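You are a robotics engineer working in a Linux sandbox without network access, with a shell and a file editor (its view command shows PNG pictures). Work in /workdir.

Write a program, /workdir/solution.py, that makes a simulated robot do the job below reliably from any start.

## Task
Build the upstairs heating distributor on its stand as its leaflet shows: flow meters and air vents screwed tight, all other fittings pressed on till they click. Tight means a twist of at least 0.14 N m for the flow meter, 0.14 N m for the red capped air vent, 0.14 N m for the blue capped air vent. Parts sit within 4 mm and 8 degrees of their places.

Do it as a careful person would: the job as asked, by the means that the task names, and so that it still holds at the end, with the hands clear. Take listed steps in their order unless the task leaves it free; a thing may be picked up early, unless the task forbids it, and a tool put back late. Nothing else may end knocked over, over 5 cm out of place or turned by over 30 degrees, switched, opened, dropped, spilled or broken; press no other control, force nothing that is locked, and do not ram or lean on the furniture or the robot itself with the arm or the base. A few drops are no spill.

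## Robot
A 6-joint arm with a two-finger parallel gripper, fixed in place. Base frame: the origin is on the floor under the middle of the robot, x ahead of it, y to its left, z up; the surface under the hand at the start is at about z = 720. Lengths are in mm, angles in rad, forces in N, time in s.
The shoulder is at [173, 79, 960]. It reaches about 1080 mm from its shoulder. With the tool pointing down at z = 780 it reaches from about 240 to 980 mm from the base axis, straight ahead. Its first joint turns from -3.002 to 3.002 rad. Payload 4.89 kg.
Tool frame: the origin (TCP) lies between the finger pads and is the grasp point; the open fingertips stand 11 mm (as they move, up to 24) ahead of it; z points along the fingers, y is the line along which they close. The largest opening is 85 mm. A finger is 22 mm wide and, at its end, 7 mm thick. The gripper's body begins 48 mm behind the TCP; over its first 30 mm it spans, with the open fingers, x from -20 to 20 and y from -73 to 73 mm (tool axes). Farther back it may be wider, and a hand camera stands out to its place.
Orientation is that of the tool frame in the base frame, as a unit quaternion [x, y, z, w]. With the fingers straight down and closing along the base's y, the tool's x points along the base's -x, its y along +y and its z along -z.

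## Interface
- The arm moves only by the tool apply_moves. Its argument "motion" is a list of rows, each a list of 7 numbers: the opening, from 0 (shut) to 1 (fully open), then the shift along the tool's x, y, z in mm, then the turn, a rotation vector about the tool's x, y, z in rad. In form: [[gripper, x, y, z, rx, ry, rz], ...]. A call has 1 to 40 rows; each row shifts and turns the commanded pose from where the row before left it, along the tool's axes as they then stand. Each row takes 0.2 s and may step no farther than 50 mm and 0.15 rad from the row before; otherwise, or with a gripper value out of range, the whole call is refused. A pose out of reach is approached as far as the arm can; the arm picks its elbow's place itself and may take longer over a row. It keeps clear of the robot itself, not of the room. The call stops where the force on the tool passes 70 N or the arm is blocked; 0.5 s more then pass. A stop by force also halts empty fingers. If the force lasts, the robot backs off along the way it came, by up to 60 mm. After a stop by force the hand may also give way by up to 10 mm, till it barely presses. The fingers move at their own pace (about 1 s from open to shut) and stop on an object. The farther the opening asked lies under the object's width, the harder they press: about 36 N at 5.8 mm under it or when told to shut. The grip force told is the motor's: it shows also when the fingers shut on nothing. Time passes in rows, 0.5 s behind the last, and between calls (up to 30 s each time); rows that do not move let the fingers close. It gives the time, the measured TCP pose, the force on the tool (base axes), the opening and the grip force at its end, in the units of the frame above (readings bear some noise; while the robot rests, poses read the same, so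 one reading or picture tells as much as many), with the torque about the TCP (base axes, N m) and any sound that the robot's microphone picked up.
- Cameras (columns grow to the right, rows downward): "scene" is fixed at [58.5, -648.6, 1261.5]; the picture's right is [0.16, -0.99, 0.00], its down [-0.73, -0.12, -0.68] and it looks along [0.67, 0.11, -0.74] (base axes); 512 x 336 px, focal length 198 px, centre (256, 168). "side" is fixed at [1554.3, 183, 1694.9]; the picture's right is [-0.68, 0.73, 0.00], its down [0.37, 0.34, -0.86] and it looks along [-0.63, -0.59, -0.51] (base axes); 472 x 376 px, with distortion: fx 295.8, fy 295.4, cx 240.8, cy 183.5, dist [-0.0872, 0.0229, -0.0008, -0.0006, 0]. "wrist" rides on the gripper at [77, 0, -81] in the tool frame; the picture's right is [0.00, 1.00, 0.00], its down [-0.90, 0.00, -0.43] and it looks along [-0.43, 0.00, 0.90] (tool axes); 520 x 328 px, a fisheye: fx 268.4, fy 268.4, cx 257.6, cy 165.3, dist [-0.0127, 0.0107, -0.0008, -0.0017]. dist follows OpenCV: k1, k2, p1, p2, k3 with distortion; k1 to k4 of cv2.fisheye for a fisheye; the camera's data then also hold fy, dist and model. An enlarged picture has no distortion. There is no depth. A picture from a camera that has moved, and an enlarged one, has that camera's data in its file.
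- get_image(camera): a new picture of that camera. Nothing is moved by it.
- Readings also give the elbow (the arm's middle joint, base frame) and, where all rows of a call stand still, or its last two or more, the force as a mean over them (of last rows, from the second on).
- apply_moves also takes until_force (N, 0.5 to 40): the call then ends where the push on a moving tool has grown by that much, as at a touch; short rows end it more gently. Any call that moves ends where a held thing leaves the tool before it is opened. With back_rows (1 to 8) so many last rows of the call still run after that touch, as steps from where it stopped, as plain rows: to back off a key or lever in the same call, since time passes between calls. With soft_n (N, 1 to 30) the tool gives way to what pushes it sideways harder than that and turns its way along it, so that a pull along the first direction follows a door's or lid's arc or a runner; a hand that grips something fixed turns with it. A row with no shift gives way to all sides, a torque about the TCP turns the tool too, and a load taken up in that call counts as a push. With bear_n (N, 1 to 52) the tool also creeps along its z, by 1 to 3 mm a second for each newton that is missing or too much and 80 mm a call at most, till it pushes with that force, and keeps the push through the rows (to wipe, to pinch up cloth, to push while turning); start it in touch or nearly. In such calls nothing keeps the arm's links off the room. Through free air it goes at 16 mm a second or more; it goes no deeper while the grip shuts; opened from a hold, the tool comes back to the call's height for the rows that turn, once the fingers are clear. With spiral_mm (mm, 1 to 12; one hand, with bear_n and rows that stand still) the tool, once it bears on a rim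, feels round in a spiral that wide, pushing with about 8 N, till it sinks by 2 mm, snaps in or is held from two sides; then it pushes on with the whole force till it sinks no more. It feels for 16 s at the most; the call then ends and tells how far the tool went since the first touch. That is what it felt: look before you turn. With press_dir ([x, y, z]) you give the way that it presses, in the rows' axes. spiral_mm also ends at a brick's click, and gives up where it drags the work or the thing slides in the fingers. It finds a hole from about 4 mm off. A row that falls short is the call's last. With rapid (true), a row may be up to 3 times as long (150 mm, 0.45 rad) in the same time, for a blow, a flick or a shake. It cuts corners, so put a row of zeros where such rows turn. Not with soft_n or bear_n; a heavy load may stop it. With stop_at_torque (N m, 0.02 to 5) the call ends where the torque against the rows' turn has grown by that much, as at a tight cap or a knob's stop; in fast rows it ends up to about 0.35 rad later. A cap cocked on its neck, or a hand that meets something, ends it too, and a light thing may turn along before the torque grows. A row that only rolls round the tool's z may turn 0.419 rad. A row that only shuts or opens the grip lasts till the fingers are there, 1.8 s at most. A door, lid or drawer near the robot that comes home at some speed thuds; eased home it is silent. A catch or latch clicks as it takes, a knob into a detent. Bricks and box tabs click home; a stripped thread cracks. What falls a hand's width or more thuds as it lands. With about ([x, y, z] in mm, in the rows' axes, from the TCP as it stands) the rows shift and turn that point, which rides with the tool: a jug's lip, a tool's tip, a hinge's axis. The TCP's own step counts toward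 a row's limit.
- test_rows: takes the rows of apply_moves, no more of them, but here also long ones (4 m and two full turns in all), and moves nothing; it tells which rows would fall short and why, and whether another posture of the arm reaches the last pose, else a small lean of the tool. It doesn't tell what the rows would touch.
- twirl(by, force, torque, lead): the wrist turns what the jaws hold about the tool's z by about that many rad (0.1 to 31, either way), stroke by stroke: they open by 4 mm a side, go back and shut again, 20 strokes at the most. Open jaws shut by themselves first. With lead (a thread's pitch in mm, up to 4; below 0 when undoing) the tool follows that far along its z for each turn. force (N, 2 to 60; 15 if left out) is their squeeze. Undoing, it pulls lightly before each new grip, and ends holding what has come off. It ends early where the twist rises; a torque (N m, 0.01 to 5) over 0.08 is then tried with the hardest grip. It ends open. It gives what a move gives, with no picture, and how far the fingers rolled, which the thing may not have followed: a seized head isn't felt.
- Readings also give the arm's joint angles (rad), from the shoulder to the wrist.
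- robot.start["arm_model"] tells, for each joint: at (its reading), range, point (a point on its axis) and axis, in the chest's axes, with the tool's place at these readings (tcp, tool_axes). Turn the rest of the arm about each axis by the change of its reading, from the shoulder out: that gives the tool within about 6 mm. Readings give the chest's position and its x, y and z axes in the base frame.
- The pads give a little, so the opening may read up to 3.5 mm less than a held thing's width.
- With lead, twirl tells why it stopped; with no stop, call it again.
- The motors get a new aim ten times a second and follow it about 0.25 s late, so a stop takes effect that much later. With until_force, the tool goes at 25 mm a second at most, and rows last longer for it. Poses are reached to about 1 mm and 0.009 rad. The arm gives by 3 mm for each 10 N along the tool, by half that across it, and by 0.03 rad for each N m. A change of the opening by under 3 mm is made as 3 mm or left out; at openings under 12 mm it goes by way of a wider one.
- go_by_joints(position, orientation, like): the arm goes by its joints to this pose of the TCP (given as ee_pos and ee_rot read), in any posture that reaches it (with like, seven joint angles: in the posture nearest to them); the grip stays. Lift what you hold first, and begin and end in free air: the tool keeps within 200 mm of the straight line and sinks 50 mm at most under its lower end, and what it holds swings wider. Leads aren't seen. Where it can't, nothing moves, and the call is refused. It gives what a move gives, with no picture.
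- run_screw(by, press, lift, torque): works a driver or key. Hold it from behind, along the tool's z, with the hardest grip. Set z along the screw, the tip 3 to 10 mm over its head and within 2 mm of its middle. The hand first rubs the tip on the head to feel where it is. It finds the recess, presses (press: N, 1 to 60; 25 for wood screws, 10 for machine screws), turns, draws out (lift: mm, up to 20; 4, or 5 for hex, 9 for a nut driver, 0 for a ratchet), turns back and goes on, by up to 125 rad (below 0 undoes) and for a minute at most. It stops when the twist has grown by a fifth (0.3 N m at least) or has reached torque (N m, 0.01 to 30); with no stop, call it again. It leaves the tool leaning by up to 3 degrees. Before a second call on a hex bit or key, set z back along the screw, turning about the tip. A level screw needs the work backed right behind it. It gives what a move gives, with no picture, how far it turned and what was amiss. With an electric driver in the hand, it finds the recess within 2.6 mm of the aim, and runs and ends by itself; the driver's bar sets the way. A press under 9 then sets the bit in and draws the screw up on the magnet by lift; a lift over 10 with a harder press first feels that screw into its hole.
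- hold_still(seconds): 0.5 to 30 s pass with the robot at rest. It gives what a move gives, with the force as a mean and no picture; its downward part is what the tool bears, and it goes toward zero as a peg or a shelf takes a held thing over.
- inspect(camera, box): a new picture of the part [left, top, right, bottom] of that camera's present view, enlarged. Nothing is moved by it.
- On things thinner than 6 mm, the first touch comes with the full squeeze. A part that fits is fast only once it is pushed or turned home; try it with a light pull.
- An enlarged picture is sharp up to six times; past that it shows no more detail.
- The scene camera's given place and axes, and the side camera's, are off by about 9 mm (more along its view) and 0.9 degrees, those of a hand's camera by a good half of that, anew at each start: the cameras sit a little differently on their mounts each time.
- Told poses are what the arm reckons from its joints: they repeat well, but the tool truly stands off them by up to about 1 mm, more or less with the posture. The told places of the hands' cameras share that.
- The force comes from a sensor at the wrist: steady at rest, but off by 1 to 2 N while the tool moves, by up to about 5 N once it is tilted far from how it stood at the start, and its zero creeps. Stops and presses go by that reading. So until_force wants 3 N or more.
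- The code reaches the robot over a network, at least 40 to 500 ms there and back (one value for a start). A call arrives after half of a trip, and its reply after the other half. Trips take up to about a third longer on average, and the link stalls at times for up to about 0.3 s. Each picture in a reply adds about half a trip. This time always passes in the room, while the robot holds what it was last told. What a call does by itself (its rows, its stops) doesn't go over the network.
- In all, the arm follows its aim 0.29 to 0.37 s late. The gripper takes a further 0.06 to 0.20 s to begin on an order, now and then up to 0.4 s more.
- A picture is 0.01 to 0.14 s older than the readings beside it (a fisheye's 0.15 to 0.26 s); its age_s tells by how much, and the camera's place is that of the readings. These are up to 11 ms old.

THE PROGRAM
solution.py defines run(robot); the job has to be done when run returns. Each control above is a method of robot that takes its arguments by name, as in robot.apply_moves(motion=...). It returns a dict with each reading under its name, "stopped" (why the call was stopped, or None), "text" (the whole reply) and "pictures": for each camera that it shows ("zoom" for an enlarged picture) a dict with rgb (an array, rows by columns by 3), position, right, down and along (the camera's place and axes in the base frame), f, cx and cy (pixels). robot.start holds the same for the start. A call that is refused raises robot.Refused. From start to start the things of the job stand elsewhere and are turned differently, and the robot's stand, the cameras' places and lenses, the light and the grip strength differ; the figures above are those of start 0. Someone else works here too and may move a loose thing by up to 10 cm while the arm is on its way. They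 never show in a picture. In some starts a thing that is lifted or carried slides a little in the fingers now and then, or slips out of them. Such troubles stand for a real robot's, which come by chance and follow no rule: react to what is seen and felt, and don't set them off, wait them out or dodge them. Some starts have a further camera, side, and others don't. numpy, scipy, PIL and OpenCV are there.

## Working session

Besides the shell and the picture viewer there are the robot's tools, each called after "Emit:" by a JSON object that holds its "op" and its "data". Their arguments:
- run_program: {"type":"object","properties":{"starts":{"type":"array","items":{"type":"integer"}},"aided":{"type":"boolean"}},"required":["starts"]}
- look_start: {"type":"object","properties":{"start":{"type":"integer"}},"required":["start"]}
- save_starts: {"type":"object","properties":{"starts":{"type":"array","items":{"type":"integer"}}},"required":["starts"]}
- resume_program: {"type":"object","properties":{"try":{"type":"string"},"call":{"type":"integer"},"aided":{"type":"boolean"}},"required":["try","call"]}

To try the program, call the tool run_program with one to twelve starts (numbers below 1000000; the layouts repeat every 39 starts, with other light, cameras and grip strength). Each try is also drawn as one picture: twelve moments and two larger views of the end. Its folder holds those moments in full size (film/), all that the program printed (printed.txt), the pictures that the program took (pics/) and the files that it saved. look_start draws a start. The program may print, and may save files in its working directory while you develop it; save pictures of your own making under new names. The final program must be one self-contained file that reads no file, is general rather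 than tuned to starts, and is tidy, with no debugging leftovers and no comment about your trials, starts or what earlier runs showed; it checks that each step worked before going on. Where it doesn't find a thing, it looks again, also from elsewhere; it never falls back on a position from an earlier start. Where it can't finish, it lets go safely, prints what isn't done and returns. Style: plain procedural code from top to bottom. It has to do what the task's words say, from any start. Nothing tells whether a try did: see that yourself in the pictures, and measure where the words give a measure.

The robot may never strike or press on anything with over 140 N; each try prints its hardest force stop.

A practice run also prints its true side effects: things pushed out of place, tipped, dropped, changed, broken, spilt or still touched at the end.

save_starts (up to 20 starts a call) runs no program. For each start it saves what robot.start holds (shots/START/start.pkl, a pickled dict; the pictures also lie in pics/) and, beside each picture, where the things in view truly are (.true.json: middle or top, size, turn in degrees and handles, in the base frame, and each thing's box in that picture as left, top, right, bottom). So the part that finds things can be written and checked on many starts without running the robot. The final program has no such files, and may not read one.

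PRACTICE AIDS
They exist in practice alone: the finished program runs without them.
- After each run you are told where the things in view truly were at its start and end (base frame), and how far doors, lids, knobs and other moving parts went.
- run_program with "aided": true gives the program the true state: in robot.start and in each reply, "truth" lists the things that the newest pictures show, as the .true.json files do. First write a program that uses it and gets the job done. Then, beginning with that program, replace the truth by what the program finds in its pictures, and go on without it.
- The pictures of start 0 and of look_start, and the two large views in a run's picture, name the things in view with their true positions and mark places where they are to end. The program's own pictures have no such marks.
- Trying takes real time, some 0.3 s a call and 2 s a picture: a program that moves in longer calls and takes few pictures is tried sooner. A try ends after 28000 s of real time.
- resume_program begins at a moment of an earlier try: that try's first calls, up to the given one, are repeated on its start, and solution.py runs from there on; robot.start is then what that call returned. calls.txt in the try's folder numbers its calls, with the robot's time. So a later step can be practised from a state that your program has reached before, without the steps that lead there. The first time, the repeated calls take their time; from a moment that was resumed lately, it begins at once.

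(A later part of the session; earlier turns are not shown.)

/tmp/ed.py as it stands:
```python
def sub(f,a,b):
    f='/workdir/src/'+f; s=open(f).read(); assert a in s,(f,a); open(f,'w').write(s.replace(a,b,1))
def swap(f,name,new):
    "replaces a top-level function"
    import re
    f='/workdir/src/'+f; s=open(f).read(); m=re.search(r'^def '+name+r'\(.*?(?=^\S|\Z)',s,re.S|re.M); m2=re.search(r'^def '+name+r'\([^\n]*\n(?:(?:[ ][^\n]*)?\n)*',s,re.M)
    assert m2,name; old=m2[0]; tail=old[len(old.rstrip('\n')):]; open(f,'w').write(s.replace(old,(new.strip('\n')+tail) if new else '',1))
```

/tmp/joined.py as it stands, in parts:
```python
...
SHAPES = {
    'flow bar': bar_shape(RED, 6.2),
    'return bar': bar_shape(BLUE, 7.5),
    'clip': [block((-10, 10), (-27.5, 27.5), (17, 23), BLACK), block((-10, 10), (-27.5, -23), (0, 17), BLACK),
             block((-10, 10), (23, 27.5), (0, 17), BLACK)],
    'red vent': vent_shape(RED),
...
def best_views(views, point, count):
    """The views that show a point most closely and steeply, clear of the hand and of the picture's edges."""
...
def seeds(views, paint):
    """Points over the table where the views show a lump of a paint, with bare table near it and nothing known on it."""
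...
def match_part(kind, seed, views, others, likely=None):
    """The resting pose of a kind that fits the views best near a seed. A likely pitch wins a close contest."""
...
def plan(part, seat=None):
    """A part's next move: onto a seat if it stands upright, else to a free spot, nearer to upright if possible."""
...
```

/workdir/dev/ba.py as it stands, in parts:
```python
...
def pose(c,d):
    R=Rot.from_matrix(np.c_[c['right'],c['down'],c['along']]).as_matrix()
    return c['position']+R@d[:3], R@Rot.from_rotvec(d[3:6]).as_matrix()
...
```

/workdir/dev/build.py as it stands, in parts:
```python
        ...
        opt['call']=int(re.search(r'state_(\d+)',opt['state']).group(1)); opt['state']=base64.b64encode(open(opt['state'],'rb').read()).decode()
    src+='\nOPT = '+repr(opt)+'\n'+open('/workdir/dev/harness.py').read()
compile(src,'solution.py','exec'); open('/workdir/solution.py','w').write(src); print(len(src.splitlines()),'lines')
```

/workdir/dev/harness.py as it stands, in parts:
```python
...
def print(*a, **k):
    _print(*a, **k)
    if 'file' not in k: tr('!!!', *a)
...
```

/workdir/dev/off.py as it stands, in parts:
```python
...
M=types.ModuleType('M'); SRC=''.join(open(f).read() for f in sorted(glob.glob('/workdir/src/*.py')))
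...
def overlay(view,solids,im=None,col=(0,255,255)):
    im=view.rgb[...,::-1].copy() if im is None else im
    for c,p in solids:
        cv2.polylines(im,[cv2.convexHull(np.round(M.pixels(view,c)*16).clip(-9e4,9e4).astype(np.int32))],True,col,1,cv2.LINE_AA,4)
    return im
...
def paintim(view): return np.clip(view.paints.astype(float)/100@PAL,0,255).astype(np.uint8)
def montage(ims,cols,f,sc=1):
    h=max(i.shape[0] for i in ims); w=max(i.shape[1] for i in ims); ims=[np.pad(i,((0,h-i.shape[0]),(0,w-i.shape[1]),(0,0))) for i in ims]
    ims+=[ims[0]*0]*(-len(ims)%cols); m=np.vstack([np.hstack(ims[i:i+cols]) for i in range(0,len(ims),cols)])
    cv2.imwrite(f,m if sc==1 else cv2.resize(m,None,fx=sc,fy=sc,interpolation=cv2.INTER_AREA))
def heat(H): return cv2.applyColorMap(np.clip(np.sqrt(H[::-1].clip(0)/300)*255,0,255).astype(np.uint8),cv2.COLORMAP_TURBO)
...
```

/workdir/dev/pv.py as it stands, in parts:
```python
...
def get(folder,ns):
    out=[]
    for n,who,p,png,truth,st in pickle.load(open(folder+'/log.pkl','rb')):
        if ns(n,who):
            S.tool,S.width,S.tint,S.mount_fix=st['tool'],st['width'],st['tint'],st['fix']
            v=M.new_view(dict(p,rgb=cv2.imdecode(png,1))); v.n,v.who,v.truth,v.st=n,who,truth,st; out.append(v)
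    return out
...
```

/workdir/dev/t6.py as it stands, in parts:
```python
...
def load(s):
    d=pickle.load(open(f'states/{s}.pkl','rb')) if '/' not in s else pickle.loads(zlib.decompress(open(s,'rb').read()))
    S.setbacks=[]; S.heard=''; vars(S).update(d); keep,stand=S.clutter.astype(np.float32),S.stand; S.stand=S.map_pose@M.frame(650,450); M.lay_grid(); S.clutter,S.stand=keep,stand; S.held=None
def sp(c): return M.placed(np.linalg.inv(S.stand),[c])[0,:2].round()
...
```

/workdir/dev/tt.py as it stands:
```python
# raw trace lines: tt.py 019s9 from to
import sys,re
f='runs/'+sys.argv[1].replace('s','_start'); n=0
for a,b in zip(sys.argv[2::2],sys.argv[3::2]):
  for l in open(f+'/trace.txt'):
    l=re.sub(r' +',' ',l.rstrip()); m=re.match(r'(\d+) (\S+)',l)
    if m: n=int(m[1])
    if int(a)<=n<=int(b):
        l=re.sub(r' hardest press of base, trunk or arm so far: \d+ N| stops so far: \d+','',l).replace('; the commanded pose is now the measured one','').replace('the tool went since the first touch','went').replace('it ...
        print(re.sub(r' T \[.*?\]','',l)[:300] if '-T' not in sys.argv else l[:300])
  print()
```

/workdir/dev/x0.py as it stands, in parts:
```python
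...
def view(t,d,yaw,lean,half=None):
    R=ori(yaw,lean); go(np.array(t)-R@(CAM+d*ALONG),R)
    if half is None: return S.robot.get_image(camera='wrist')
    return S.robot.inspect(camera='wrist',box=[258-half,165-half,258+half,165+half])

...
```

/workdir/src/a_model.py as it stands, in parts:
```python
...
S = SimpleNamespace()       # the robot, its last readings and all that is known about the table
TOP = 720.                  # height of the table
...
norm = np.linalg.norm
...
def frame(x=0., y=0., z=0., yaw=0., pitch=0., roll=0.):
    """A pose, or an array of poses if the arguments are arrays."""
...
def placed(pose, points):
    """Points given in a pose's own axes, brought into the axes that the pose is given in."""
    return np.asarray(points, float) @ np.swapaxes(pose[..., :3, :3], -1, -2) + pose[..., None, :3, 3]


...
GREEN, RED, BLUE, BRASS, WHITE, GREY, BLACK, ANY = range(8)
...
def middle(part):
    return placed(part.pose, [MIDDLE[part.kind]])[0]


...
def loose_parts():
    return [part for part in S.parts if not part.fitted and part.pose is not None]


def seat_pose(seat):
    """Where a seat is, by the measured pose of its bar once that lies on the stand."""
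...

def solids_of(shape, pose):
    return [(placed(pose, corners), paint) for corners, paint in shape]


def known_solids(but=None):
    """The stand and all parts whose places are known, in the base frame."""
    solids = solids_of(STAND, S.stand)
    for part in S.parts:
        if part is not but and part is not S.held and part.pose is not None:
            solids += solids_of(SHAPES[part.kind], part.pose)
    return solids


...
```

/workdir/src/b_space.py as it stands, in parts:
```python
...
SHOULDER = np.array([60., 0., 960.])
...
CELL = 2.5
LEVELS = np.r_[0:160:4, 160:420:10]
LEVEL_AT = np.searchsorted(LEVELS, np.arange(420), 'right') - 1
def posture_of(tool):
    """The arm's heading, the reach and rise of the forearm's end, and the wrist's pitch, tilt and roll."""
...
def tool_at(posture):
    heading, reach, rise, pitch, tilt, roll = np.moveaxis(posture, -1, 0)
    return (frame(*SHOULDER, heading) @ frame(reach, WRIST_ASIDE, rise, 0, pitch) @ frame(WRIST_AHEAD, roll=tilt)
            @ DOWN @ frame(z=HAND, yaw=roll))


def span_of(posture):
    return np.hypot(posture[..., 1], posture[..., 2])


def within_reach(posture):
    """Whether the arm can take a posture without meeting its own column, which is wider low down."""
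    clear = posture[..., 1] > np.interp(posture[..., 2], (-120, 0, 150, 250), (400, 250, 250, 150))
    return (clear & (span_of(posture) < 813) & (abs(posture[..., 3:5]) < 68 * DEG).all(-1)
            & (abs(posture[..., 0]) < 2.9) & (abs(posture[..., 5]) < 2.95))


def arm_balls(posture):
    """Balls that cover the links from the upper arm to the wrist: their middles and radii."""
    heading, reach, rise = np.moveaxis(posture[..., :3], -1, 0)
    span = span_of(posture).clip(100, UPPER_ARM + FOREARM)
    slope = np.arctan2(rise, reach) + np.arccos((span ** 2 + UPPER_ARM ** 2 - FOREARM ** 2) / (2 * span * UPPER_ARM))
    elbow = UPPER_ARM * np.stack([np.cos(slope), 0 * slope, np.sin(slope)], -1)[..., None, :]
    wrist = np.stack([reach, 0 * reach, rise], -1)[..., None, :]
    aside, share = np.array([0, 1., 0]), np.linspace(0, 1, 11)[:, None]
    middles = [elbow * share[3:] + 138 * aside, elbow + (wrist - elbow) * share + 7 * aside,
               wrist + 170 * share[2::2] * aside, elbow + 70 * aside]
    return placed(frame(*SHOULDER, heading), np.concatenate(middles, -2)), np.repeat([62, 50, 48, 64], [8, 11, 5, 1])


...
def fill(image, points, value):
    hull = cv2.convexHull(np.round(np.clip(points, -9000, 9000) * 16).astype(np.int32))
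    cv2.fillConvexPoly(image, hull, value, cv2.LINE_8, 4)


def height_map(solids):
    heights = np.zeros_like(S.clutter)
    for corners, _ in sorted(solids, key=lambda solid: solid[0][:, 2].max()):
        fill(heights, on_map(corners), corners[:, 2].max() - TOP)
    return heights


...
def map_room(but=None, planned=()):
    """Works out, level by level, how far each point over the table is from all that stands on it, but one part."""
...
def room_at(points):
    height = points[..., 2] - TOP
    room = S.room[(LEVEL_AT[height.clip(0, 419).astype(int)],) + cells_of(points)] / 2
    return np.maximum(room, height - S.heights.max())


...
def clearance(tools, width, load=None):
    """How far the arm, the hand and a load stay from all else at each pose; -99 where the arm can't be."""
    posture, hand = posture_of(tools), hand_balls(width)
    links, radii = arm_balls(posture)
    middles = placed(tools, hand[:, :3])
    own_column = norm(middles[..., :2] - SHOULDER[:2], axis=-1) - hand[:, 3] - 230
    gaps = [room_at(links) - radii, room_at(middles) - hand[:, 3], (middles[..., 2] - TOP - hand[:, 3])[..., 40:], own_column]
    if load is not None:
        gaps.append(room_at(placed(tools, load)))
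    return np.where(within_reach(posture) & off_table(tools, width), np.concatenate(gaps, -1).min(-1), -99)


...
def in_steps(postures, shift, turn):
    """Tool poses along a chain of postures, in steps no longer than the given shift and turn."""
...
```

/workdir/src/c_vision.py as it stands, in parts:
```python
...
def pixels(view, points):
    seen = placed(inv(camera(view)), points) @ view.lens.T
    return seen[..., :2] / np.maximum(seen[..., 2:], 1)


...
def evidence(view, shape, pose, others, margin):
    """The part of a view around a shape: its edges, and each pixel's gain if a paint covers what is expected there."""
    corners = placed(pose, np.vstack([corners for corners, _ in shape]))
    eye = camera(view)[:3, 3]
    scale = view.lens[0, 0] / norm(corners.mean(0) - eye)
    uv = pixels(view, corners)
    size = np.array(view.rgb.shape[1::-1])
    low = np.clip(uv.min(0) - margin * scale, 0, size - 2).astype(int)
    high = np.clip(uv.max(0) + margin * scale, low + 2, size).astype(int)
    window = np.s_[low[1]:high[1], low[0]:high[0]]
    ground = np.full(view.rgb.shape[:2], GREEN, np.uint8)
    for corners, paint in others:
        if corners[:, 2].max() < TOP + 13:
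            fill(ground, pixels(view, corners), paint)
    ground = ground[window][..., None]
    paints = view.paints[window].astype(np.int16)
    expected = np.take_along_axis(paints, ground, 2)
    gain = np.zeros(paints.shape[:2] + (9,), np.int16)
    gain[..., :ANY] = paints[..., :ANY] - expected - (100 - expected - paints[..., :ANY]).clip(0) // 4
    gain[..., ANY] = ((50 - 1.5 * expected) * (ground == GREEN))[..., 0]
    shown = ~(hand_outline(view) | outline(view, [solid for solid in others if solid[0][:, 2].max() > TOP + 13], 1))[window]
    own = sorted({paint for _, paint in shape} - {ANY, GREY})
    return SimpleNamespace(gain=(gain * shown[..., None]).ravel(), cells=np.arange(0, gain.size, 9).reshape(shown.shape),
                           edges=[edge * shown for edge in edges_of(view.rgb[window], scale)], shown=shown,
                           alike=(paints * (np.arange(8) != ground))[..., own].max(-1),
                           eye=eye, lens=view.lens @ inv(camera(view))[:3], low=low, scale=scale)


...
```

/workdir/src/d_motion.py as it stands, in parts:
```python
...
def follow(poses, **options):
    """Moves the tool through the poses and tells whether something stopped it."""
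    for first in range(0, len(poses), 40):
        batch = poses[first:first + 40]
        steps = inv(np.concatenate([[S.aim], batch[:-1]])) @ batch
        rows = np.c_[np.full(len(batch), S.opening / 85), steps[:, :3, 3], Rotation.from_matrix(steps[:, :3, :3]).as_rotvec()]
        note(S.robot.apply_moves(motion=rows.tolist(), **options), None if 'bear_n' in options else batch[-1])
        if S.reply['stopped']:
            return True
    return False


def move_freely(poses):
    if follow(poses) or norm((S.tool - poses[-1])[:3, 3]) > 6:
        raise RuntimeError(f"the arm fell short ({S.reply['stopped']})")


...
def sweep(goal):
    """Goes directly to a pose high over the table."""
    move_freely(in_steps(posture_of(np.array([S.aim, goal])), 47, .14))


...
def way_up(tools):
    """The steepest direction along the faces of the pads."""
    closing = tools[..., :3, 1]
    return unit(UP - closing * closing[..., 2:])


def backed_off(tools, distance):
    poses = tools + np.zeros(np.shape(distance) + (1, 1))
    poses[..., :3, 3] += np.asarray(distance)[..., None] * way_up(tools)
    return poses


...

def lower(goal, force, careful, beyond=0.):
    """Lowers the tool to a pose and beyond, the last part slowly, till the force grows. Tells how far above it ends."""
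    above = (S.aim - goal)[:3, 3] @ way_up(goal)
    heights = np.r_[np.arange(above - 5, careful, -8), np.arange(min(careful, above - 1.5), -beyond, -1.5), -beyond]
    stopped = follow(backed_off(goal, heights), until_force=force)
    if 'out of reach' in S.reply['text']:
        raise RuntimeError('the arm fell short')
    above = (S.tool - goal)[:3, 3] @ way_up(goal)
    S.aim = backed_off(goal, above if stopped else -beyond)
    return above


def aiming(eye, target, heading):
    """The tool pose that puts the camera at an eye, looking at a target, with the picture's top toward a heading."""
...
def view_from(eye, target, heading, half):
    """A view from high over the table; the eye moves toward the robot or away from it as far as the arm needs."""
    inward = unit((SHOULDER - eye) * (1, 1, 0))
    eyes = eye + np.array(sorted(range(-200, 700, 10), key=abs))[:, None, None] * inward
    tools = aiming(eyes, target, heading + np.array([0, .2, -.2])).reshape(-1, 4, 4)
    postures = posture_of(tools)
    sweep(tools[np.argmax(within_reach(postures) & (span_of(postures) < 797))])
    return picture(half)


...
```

```bash
cd /workdir; python dev/tv.py runs/019_start9 420 900 | cut -c1-330 | grep -v "to spot"; python dev/tv.py runs/019_start9 150 260 | cut -c1-330 | grep -v "to spot"
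```

```text
 ^0.7 w39.2 ^1.8 spiral39.2  [0.7, -2.4, 0.3] SANK ^1.3 heard: snap ^-4.2
= 432 actuator
  446 actuator final c0.0 w 40 16 sw0 from [389.8 99.6] to [-25. -44.7] ^-0.1 w39.6 ^10.8 heard: snap SANK spiral39.6  [0.3, 0.1, -10.5] heard: snap SANK
= 457 actuator
  471 actuator final c0.0 w 40 16 sw0 from [-189.2 -150.8] to [25. -44.7] ^-0.1 w39.2 ^5.4 spiral39.2  [0.9, -1.3, -0.1]
  480 !!! Setback: the actuator did not find its stud. ^3.5
  487 actuator final c0.0 w 40 16 sw0 from [-189.6 -151.5] to [25. -44.7] ^-0.7 w39.2 ^10.4 spiral39.2  [0.0, -2.5, -0.1] SANK ^1.0 heard: snap ^-3.7
= 502 actuator
  528 actuator final c0.0 w 40 16 sw0 from [269.7 -10.5] to [75. -44.6] ^-0.1 w39.6 ^11.0 spiral39.6  [-0.2, -0.1, -8.9] SANK heard: snap STOP ^0.4
= 541 blue handle
  550 !!! Setback: the arm fell short (None).
  552 !!! Setback: the arm fell short (None). ^-0.1
  571 blue handle final c1.4 w 54 16 sw0 from [-390.7 109.3] to [-210. -44.9] ^0.1 w54.0 ^10.1 spiral54.0  [1.2, -2.4, -3.5] SANK ^-3.1 ^-5.1
  583 !!! Setback: the blue handle did not click. ^-5.5
  590 blue handle final c1.4 w 54 16 sw0 from [-392.1 110.6] to [-210. -44.9] ^0.1 w54.0 ^9.5 spiral54.0  [-1.3, 1.2, -0.5]
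  599 !!! Setback: the blue handle did not find its stud. ^0.4
  606 blue handle final c4.2 w 19 16 sw0 from [-392.7 109.6] to [-210. -44.9] ^-0.2 w18.8 ^1.9 spiral18.8  [1.4, -2.4, 0.2] SANK ^1.7 heard: snap ^-4.1
= 621 red handle
  623 red handle final c0.3 w 54 16 sw0 from [-340.2 30.4] to [-210.6 46.] ^0.4 w54.0 ^2.2 spiral54.0  [2.5, 0.4, -1.1] SANK ^-1.0 ^-5.7
  636 !!! Setback: the red handle did not click. ^-5.1
  643 red handle final c0.3 w 54 16 sw0 from [-340.3 30.5] to [-210.6 46.] ^0.1 w54.0 ^12.0 spiral54.0  [1.0, -0.1, -10.9] SANK ^-2.9 ^-6.1
  655 !!! Setback: the red handle did not click. ^-5.1
  662 red handle final c3.2 w 19 16 sw0 from [-343.2 33.7] to [-210.6 46.] ^0.2 w18.8 ^12.1 spiral18.8  [0.7, -0.3, -8.5] SANK heard: snap STOP ^2.5
= 675 blue dial
  677 blue dial final c0.6 w 37.5 16 sw7 from [-288.8 -223.1] to [-156. -44.9]
  679 !!! Setback: row 1 steps farther than a row can; nothing moved.
  682 blue dial final c0.6 w 37.5 16 sw7 from [-288.5 -223.9] to [-156. -44.9]
  684 !!! Setback: row 1 steps farther than a row can; nothing moved.
  687 blue dial final c0.8 w 37.5 16 sw7 from [-288.5 -223.9] to [-156. -44.9]
  689 !!! Setback: row 1 steps farther than a row can; nothing moved.
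  692 blue dial final c0.8 w 37.5 16 sw15 from [-288.7 -223.9] to [-156. -44.9]
  694 !!! Setback: row 1 steps farther than a row can; nothing moved.
  697 blue dial final c0.8 w 37.5 16 sw7 from [-288.5 -222.7] to [-156. -44.9]
  699 !!! Setback: row 1 steps farther than a row can; nothing moved.
  702 blue dial final c0.5 w 37.5 16 sw7 from [-288.3 -222.9] to [-156. -44.9] ^0.8 w37.6 ^12.7 heard: snap SANK spiral37.6  [-1.4, -2.9, -12.1] heard: snap SANK
= 713 red dial
  715 red dial final c0.5 w 37.5 16 sw0 from [-283. 99.1] to [-156.6 45.8] ^-0.6 w37.6 ^11.5 heard: snap SANK spiral37.6  [0.5, -0.1, -8.5] heard: snap SANK
  726 !!! filled 20 t 2425.9 cpu 116 wall 1861
 ^-0.4 w54.4 heard: snap STOP ^0.0
= 159 blue vent
  167 !!! Setback: the blue vent left the fingers.
  172 !!! search blue vent (array([-383.3, -134. , 15.]), 'blue vent: [1.2 -2.1 0.] yaw -102.0 vs -27 tilt 91 vs 90')
  198 blue vent final c0.0 w 30 16 sw0 from [-339.7 -79.7] to [157. -44.5] ^0.1 w30.0 ^5.8
     207 twirl z825.344.8 fingers rolled: 3.002 strokes: 2
     209 twirl z822.144.8 fingers rolled: 15.725 strokes: 7 stopped: the twist at the wrist rose to the torque asked for
= 210 red vent
  224 red vent final c0.0 w 30 16 sw0 from [259.8 170.4] to [156.4 44.8] ^-0.1 w29.6 ^6.3
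     233 twirl z858.244.8 fingers rolled: 3.002 strokes: 2
     235 twirl z854.344.8 fingers rolled: 15.725 strokes: 7 stopped: the twist at the wrist rose to the torque asked for
= 236 meter
  240 !!! Setback: the meter is no longer where it was. | rc243 FALSE  recheck False None
  247 !!! search meter (array([239.9, -196. , 13.]), 'meter: [0.6 -1.7 0.] yaw 80.0 vs 167 tilt 91 vs 90')
```

```bash
cd /workdir; python dev/tt.py 019s9 548 553 | cut -c1-420; grep -B3 "fell short" runs/019_start2/trace.txt | cut -c1-420; python dev/tt.py 019s8 131 136; python dev/tt.py 019s3 218 232
```

```text
548 take/grip 1 t 1933.9 [228.1, -634.4, 747.3] F [-1.3, 0.7, 1.3] w 54.0
549 take/back_off 5 t 1935.9 [227.9, -634.5, 807.4] F [-1.5, 1.0, 0.6] w 54.0
550 set_down/bring/travel 18 t 1940.0 [191.1, -606.3, 893.4] F [0.1, -2.1, -3.4] w 54.0 out of reach, approached as far as the arm can: row 15 (row 15: the arm would meet the robots body; short by 7.0 mm and 0.035 rad)
!!! Setback: the arm fell short (None).
551 recover/back_off 5 t 1941.4 [191.1, -606.3, 896.1] F [-0.2, -1.8, -3.5] w 54.0 out of reach, approached as far as the arm can: row 2 (row 2: the arm would meet the robots body; short by 6.0 mm and 0.0 rad)
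552 set_down/bring/travel 18 t 1942.6 [191.1, -606.2, 896.1] F [-0.1, -1.9, -3.2] w 54.0 out of reach, approached as far as the arm can: row 1 (row 1: the arm would meet the robots body; short by 30.0 mm and 0.0 rad)
!!! Setback: the arm fell short (None).
553 recover/back_off 5 t 1944.0 [191.1, -606.2, 896.1] F [0.1, -1.7, -3.0] w 54.0 out of reach, approached as far as the arm can: row 2 (row 2: the arm would meet the robots body; short by 6.0 mm and 0.0 rad)

544 take/grip 1  t 1966.1 [228.0, -548.7, 746.7] F [1.7, 2.0, 2.5] T [-0.27, 0.07, 0.14] w 54.0
545 take/back_off 5  t 1968.2 [227.9, -548.9, 806.8] F [1.7, 1.6, 0.8] T [-0.23, 0.17, 0.13] w 54.0
546 set_down/bring/travel 18  t 1972.4 [205.2, -539.0, 881.6] F [1.2, 0.9, -0.8] T [-0.07, 0.04, -0.16] w 54.0 out of reach, approached as far as the arm can: row 15 (row 15: the arm would meet the robot's body; short by 9.0 mm and 0.052 rad)
!!! Setback: the arm fell short (None).
131 take/back_off 5 t 335.7 [487.8, -733.6, 804.2] F [-0.4, -0.1, 0.2] w 54.3
132 press_on/bring/travel 14 t 339.8 [671.7, -298.1, 819.3] F [-0.3, -0.2, 0.4] w 54.3
133 press_on/lower 16 {uf: 22} t 344.2 [671.6, -298.4, 789.1] F [-0.9, 0.3, 1.6] w 54.3 STOP
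 above -1.2
134 press_on/back_off 3 t 345.8 [671.5, -297.9, 791.8] F [-0.4, 0.0, 0.0] w 54.3
135 press_on/lower 11 {uf: 32} t 349.1 [672.2, -298.1, 787.8] F [-5.9, 4.6, 27.1] w 54.3
 above -2.5
!!! Setback: the clip did not click.
136 recover/back_off 5 t 351.2 [671.7, -297.7, 834.8] F [0.0, 0.6, -0.7] w 54.3

218 take/travel 21 t 718.9 [587.2, -150.1, 824.0] F [-0.3, 0.7, -0.1] w 42.5
219 take/picture picture
220 take 1 t 721.1 [586.4, -149.1, 814.2] F [0.5, 0.1, 0.2] w 42.5
221 take/lower 9 {uf: 7} t 724.5 [586.5, -149.2, 764.4] F [-0.3, 0.0, 0.2] w 42.5
 above 0.4
222 take/grip 1 t 726.7 [586.5, -149.1, 764.4] F [-0.2, -0.2, 0.2] w 25.7
223 take/back_off 5 t 728.7 [586.9, -149.5, 824.0] F [-0.1, 0.4, -1.0] w 25.7
224 screw_on/bring/travel 10 t 732.0 [472.7, -440.2, 890.4] F [-0.3, 0.2, -0.6] w 25.7
225 screw_on/lower 13 {uf: 4} t 734.4 [473.2, -439.6, 872.9] F [0.0, 1.3, -0.2] w 25.7 STOP
 above 12.5
226 screw_on/feel_in 3 {bear_n: 10, spiral_mm: 5} t 752.5 [473.6, -437.4, 866.5] F [4.6, -2.4, 8.2] w 25.7 went: [0.5, 2.1, -0.3]
!!! Setback: the meter did not find its thread.
227 recover/back_off 5 t 754.5 [470.6, -435.3, 922.6] F [-0.1, 0.3, -1.2] w 25.7
228 set_down/bring/travel 11 t 757.7 [586.8, -148.1, 796.6] F [-0.1, -0.1, -0.6] w 25.4
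229 recover/set_down/lower 12 {uf: 4} t 760.8 [586.6, -148.7, 765.4] F [0.3, 0.3, 0.1] w 25.4 STOP
 above 1.0
230 set_down/let_go/grip 1 t 762.4 [586.6, -148.7, 765.4] F [0.1, 0.4, 0.2] w 35.1
231 recover/set_down/back_off 5 t 764.3 [586.7, -148.6, 825.6] F [0.1, 0.5, -0.6] w 35.1
232 recheck/look_at/travel 18 t 770.3 [603.3, -116.1, 841.4] F [-0.6, 0.2, -0.2] w 85.0
```

```bash
cd /workdir; cp -r src /tmp/src_019; cat > /tmp/e.py <<'E'
import sys; sys.path.insert(0,'/workdir/dev')
from ed import *
# ---- arm model
sub('b_space.py',"LEVELS = np.r_[0:160:4, 160:420:10]","HEADINGS = (-1.83, 1.3)                                     # beyond these the arm meets the robot's own mast\nLEVELS = np.r_[0:300:4, 300:420:10]")
sub('b_space.py',"            & (abs(posture[..., 0]) < 2.9) & (abs(posture[..., 5]) < 2.95))","            & (posture[..., 0] == posture[..., 0].clip(*HEADINGS)) & (abs(posture[..., 5]) < 2.95))")
sub('b_space.py','''    aside, share = np.array([0, 1., 0]), np.linspace(0, 1, 11)[:, None]
    middles = [elbow * share[3:] + 138 * aside, elbow + (wrist - elbow) * share + 7 * aside,
               wrist + 170 * share[2::2] * aside, elbow + 70 * aside]
    return placed(frame(*SHOULDER, heading), np.concatenate(middles, -2)), np.repeat([62, 50, 48, 64], [8, 11, 5, 1])''',
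'''    aside, share = np.array([0, 1., 0]), np.linspace(0, 1, 13)[:, None]
    middles = [elbow * (.4 + .6 * share) + 138 * aside, elbow * share[11:] + 138 * aside, elbow + 70 * aside,
               elbow + 1.07 * (wrist - elbow) * share + 7 * aside, wrist + 170 * share[3::3] * aside]
    radii = np.repeat([58, 90, 70, 66, 50], [13, 2, 1, 13, 4])
    return placed(frame(*SHOULDER, heading), np.concatenate(middles, -2)), radii''')
sub('b_space.py','''    gaps = [room_at(links) - radii, room_at(middles) - hand[:, 3], (middles[..., 2] - TOP - hand[:, 3])[..., 40:], own_column]''',
'''    gaps = [room_at(links) - radii, links[..., 2] - TOP - radii - 10, own_column,
            room_at(middles) - hand[:, 3], (middles[..., 2] - TOP - hand[:, 3])[..., 40:]]''')
# ---- vision
sub('c_vision.py','''    ground = np.full(view.rgb.shape[:2], GREEN, np.uint8)
    for corners, paint in others:
        if corners[:, 2].max() < TOP + 13:
            fill(ground, pixels(view, corners), paint)''','''    ground, floor = np.full(view.rgb.shape[:2], GREEN, np.uint8), corners[:, 2].min() + 13
    for solid, paint in sorted(others, key=top_of):
        if solid[:, 2].max() < floor:
            fill(ground, pixels(view, solid), paint)''')
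sub('c_vision.py',"[solid for solid in others if solid[0][:, 2].max() > TOP + 13]","[solid for solid in others if top_of(solid) > floor]")
sub('a_model.py','''def known_solids(but=None):''','''def top_of(solid):
    return solid[0][:, 2].max()


def known_solids(but=None):''')
sub('b_space.py',"key=lambda solid: solid[0][:, 2].max())","key=top_of)")
sub('a_model.py','''def solids_of(shape, pose):''','''def is_filled(seat):
    return any(part.fitted and norm((part.pose - seat_pose(seat))[:3, 3]) < 10 for part in S.parts)


def solids_of(shape, pose):''')
# ---- motion
swap('d_motion.py','move_freely','''
def hindered():
    """Whether the arm's links met something in the last call, or its reach ended."""
    return any(sign in S.reply['text'] for sign in ('leant on', 'blocked', 'out of reach'))


def move_freely(poses):
    """Follows a way through free air. If something is in it, the arm goes back along it a little and raises."""
    way = np.concatenate([[S.aim], poses])
    if follow(poses) or hindered() or norm((S.tool - poses[-1])[:3, 3]) > 6:
        reached = norm((way - S.tool)[:, :3] * (100, 100, 100, 1), axis=(1, 2)).argmin()
        follow(in_steps(posture_of(np.concatenate([[S.aim], way[:max(reached, 1)][::-1][:4]])), 47, .14))
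        raise RuntimeError('something was in the way of the arm')
''')
sub('d_motion.py',"""        if S.reply['stopped']:
            return True""","""        if S.reply['stopped'] or hindered():
            return True""")
sub('d_motion.py',"if follow(poses) or hindered() or norm","if follow(poses) or norm")
sub('d_motion.py','''    """Goes directly to a pose high over the table."""''','''    """Goes directly to a pose, where nothing can be in the way."""''')
sub('d_motion.py','''def lower(goal''','''def height_over(goal):
    return (S.tool - goal)[:3, 3] @ way_up(goal)


def lower(goal''')
sub('d_motion.py','''    if 'out of reach' in S.reply['text']:
        raise RuntimeError('the arm fell short')
    above = (S.tool - goal)[:3, 3] @ way_up(goal)
    S.aim = backed_off(goal, above if stopped else -beyond)
    return above''','''    if hindered():
        raise RuntimeError('the arm could not go down')
    S.aim = backed_off(goal, height_over(goal) if stopped else -beyond)
    return height_over(goal)''')
sub('d_motion.py','''    tools = aiming(eyes, target, heading + np.array([0, .2, -.2])).reshape(-1, 4, 4)
    postures = posture_of(tools)
    sweep(tools[np.argmax(within_reach(postures) & (span_of(postures) < 797))])''','''    postures = posture_of(aiming(eyes, target, heading + np.array([0, .2, -.2])).reshape(-1, 4, 4))
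    postures[:, 0] = postures[:, 0].clip(*HEADINGS)
    sweep(tool_at(postures[np.argmax(within_reach(postures) & (span_of(postures) < 797))]))''')
E
python /tmp/e.py; cat > /tmp/a.py <<'E'
import sys; sys.path.insert(0,'dev')
from t6 import *
import glob
f=sorted(glob.glob('runs/019_start0/state_*.bin'))[-1]; print(f); load(f)
for p in M.loose_parts():
    r=np.linalg.norm((M.middle(p)-M.SHOULDER)[:2]); 
    if r>880:
        m=M.plan(p,M.seat_pose([s for s in M.SEATS if s[0]==p.kind][0])); print(p.kind,sp(M.middle(p)),r.round(),m and m.cost, p.pose[2,2])
        M.map_room(); point=M.middle(p)
        for distance in (200,260,320):
            slants, sides, headings = np.meshgrid(np.array([0, 13, 25, 38, 50]) * M.DEG, *[np.arange(16) * np.pi / 8] * 2)
            ways = M.frame(yaw=sides.ravel(), pitch=slants.ravel())[:, :3, 2]
            tools = M.aiming(point + distance * ways, point, headings.ravel()); g=M.clearance(tools,85); po=M.posture_of(tools)
            print(distance,(g>8).sum(),(g>-90).sum(),M.within_reach(po).sum(), M.span_of(po).min())
print(sp(M.SHOULDER))
E
python /tmp/a.py
```

```text
runs/019_start0/state_0112.bin
clip [-92. 316.] 1038.0 None 1.0000000000000002
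200 0 201 201 696.3632917270203
260 27 218 218 647.2169191133588
320 165 207 207 595.5162993361013
meter [438.  71.] 898.0 30.637363644722196 2.2204460492503126e-16
200 484 570 570 556.5552218577649
260 527 539 539 504.92048421433293
320 504 507 507 451.08491561902565
meter [335. 143.] 920.0 17.31744752883743 2.220446049250312e-16
200 421 504 504 578.0890768539535
260 464 498 498 527.818667693628
320 465 477 477 476.72266534324245
[   7. -717.]
```

```bash
cd /workdir; cat >> /tmp/a.py <<'E'
M.map_room(); im=heat(S.heights); cv2.imwrite('view/a.png',im)
from pv import get
V=get('runs/019_start0',lambda n,w:'scan' in w); P=M.placed(S.stand,[(-92,316,10)])
v=M.best_views(V,P[0],1) or V[9:10]; v=v[0]; a=v.rgb[...,::-1].copy(); cv2.circle(a,tuple(M.pixels(v,P)[0].astype(int)),25,(0,0,255),1)
montage([im,a],2,'view/a.png')
print([ (x['name'],sp(x['centre'])) for x in v.truth if 'clip' in x['name']])
E
python /tmp/a.py | tail -1; grep -E "^(---|!!!|===)" runs/019_start0/trace.txt | cut -c1-150 | head -16
```

```text
[('saddle clip', array([-334.,  217.])), ('saddle clip', array([-255.,  -82.])), ('saddle clip', array([-424.,  -92.])), ('saddle clip', array([-308., -190.]))]
=== checkpoint 44 flow bar cpu 31 wall 153
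--- move flow bar final cost 0.3 w 32 16 swing 15 from [ -34.5 -150.3   33.3] to [ 0. 45. 62.]
=== checkpoint 60 return bar cpu 32 wall 195
--- move return bar final cost 0.0 w 32 16 swing 0 from [ -33.9 -213.3   34.4] to [  0.  -45.   29.5]
=== checkpoint 76 clip cpu 35 wall 227
--- move clip final cost 2.1 w 55 16 swing 0 from [-424.7  -91.6   11.5] to [-114.1  -45.    46. ]
=== checkpoint 88 clip cpu 36 wall 249
--- move clip final cost 4.4 w 55 16 swing 15 from [-255.4  -82.7   11.5] to [113.9 -44.5  46. ]
=== checkpoint 100 clip cpu 38 wall 275
--- move clip final cost 4.0 w 55 9 swing 7 from [-310.  -190.8   11.5] to [-114.1   45.1   78.5]
=== checkpoint 112 clip cpu 39 wall 299
!!! Setback: the camera gets no close view.
!!! Setback: the camera gets no close view.
!!! Setback: the camera gets no close view.
!!! Setback: the camera gets no close view.
!!! Setback: the camera gets no close view.
```

View /workdir/view/a.png

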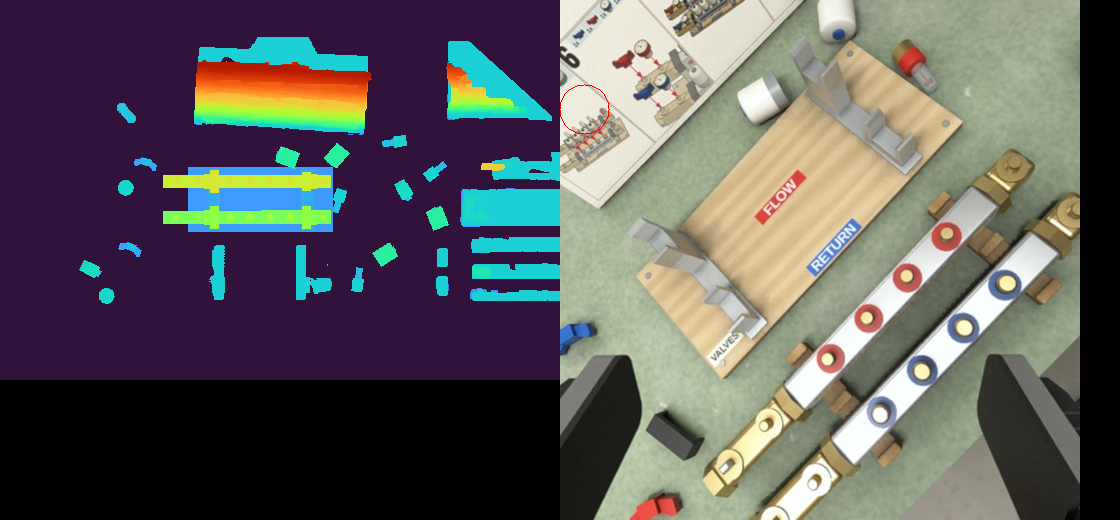

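```bash
cd /workdir; cp -r states /tmp/states_old; python dev/t7.py runs/019_start0; cat > /tmp/a.py <<'E'
import sys; sys.path.insert(0,'dev')
from t6 import *
from pv import get
load('0'); V=get('runs/019_start0',lambda n,w:'scan' in w); load('0')
clips=[p for p in S.parts if p.kind=='clip']
for p in clips: p.pose=None
ims=[]
for seed in M.seeds(V,M.BLACK):
    near=M.best_views(V,seed,3)
    if not near: print(sp(seed),'no view'); continue
    m=M.match_part('clip',seed,near,M.known_solids()); print(sp(seed),len(near),round(m.score),round(m.trust,2),np.array(m.quality),sp(M.middle(m)),m.pose[2,2].round(1))
    if sp(seed)[1]>150:
      for v in near:
        u=M.pixels(v,[seed])[0].astype(int); im=np.hstack([np.pad(i,((60,60),(60,60),(0,0)))[u[1]:u[1]+120,u[0]:u[0]+120] for i in (overlay(v,M.solids_of(M.SHAPES['clip'],m.pose)),paintim(v))]); ims.append(im)
montage(ims,3,'view/a.png',1.5)
E
python /tmp/a.py
```

```text
runs/019_start0 True calib 0.38 stand [-1.72 -0.21] 0.12 base [   7. -717.] t 23 16
   return bar   at [ -35. -214.] err [0.9 1.6 4.4] yaw 0 tilt 0/0 
   clip         at [-92. 316.] err [-101.1 -242.1    0.5] yaw -75 tilt 0/0 (1597, array([0.56, 0.84]))
   median err [1.72 1.09] [('bh', [-287.0, 90.0], 0, np.float64(1.95)), ('rh', [-325.0, -123.0], 0, np.float64(1.87)), ('bd', [-337.0, 29.0], 1, np.float64(1.7)), ('rd', [-385.0, -241.0], 1, np.float64(1.72))]
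[-305. -202.] 3 1167 3.44 [0.54 1.  ] [-309. -190.] 1.0
[  72. -195.] 3 259 0.0 [0.17 0.94] [  70. -204.] -1.0
[ 155. -195.] 3 -65 0.0 [-0.16  0.78] [ 149. -192.] 0.0
[-120. -193.] 3 175 0.0 [0.08 0.9 ] [-119. -204.] -1.0
[ -78. -192.] 3 297 0.0 [0.23 0.93] [ -73. -205.] -1.0
[ -38. -192.] 3 206 0.0 [0.15 0.73] [ -40. -204.] 1.0
[  -3. -192.] 3 188 0.0 [0.09 0.72] [  -2. -203.] 1.0
[ 120. -193.] 3 216 0.0 [0.13 0.96] [ 134. -204.] -1.0
[ 538. -170.] 3 777 2.48 [0.28 0.8 ] [ 561. -172.] -1.0
[ -17. -132.] 3 6 0.0 [0.  0.8] [ -16. -147.] -1.0
[  75. -132.] 3 126 0.0 [0.06 0.91] [  92. -139.] 1.0
[-118. -130.] 3 103 0.0 [0.05 0.93] [-116. -140.] 1.0
[ -85. -130.] 3 109 0.0 [0.06 0.94] [ -95. -141.] 1.0
[ 117. -130.] 3 121 0.0 [0.05 0.97] [ 111. -140.] 1.0
[ 538. -115.] 3 868 2.46 [0.36 0.71] [ 559. -110.] 1.0
[ 575. -108.] 3 902 0.0 [0.36 0.69] [ 559. -111.] 1.0
[-425.  -95.] 3 1162 3.38 [0.49 1.  ] [-424.  -93.] 1.0
[-260.  -72.] 3 1047 3.3 [0.5 1. ] [-257.  -84.] 1.0
[-488.  -12.] 3 436 2.14 [0.29 0.76] [-490.  -31.] 1.0
[672.  70.] 3 296 0.0 [0.03 0.84] [663.  65.] 1.0
[212. 128.] 3 47 0.0 [0.   0.98] [196. 108.] 1.0
[-338.  217.] 3 873 3.02 [0.35 1.  ] [-337.  217.] 1.0
[-128.  345.] 1 1597 3.24 [0.56 0.84] [-92. 316.] 1.0
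[465. 415.] 3 1540 0.0 [0.58 0.59] [463. 420.] 1.0
[378. 417.] 3 1496 0.0 [0.65 0.5 ] [402. 422.] 1.0
```

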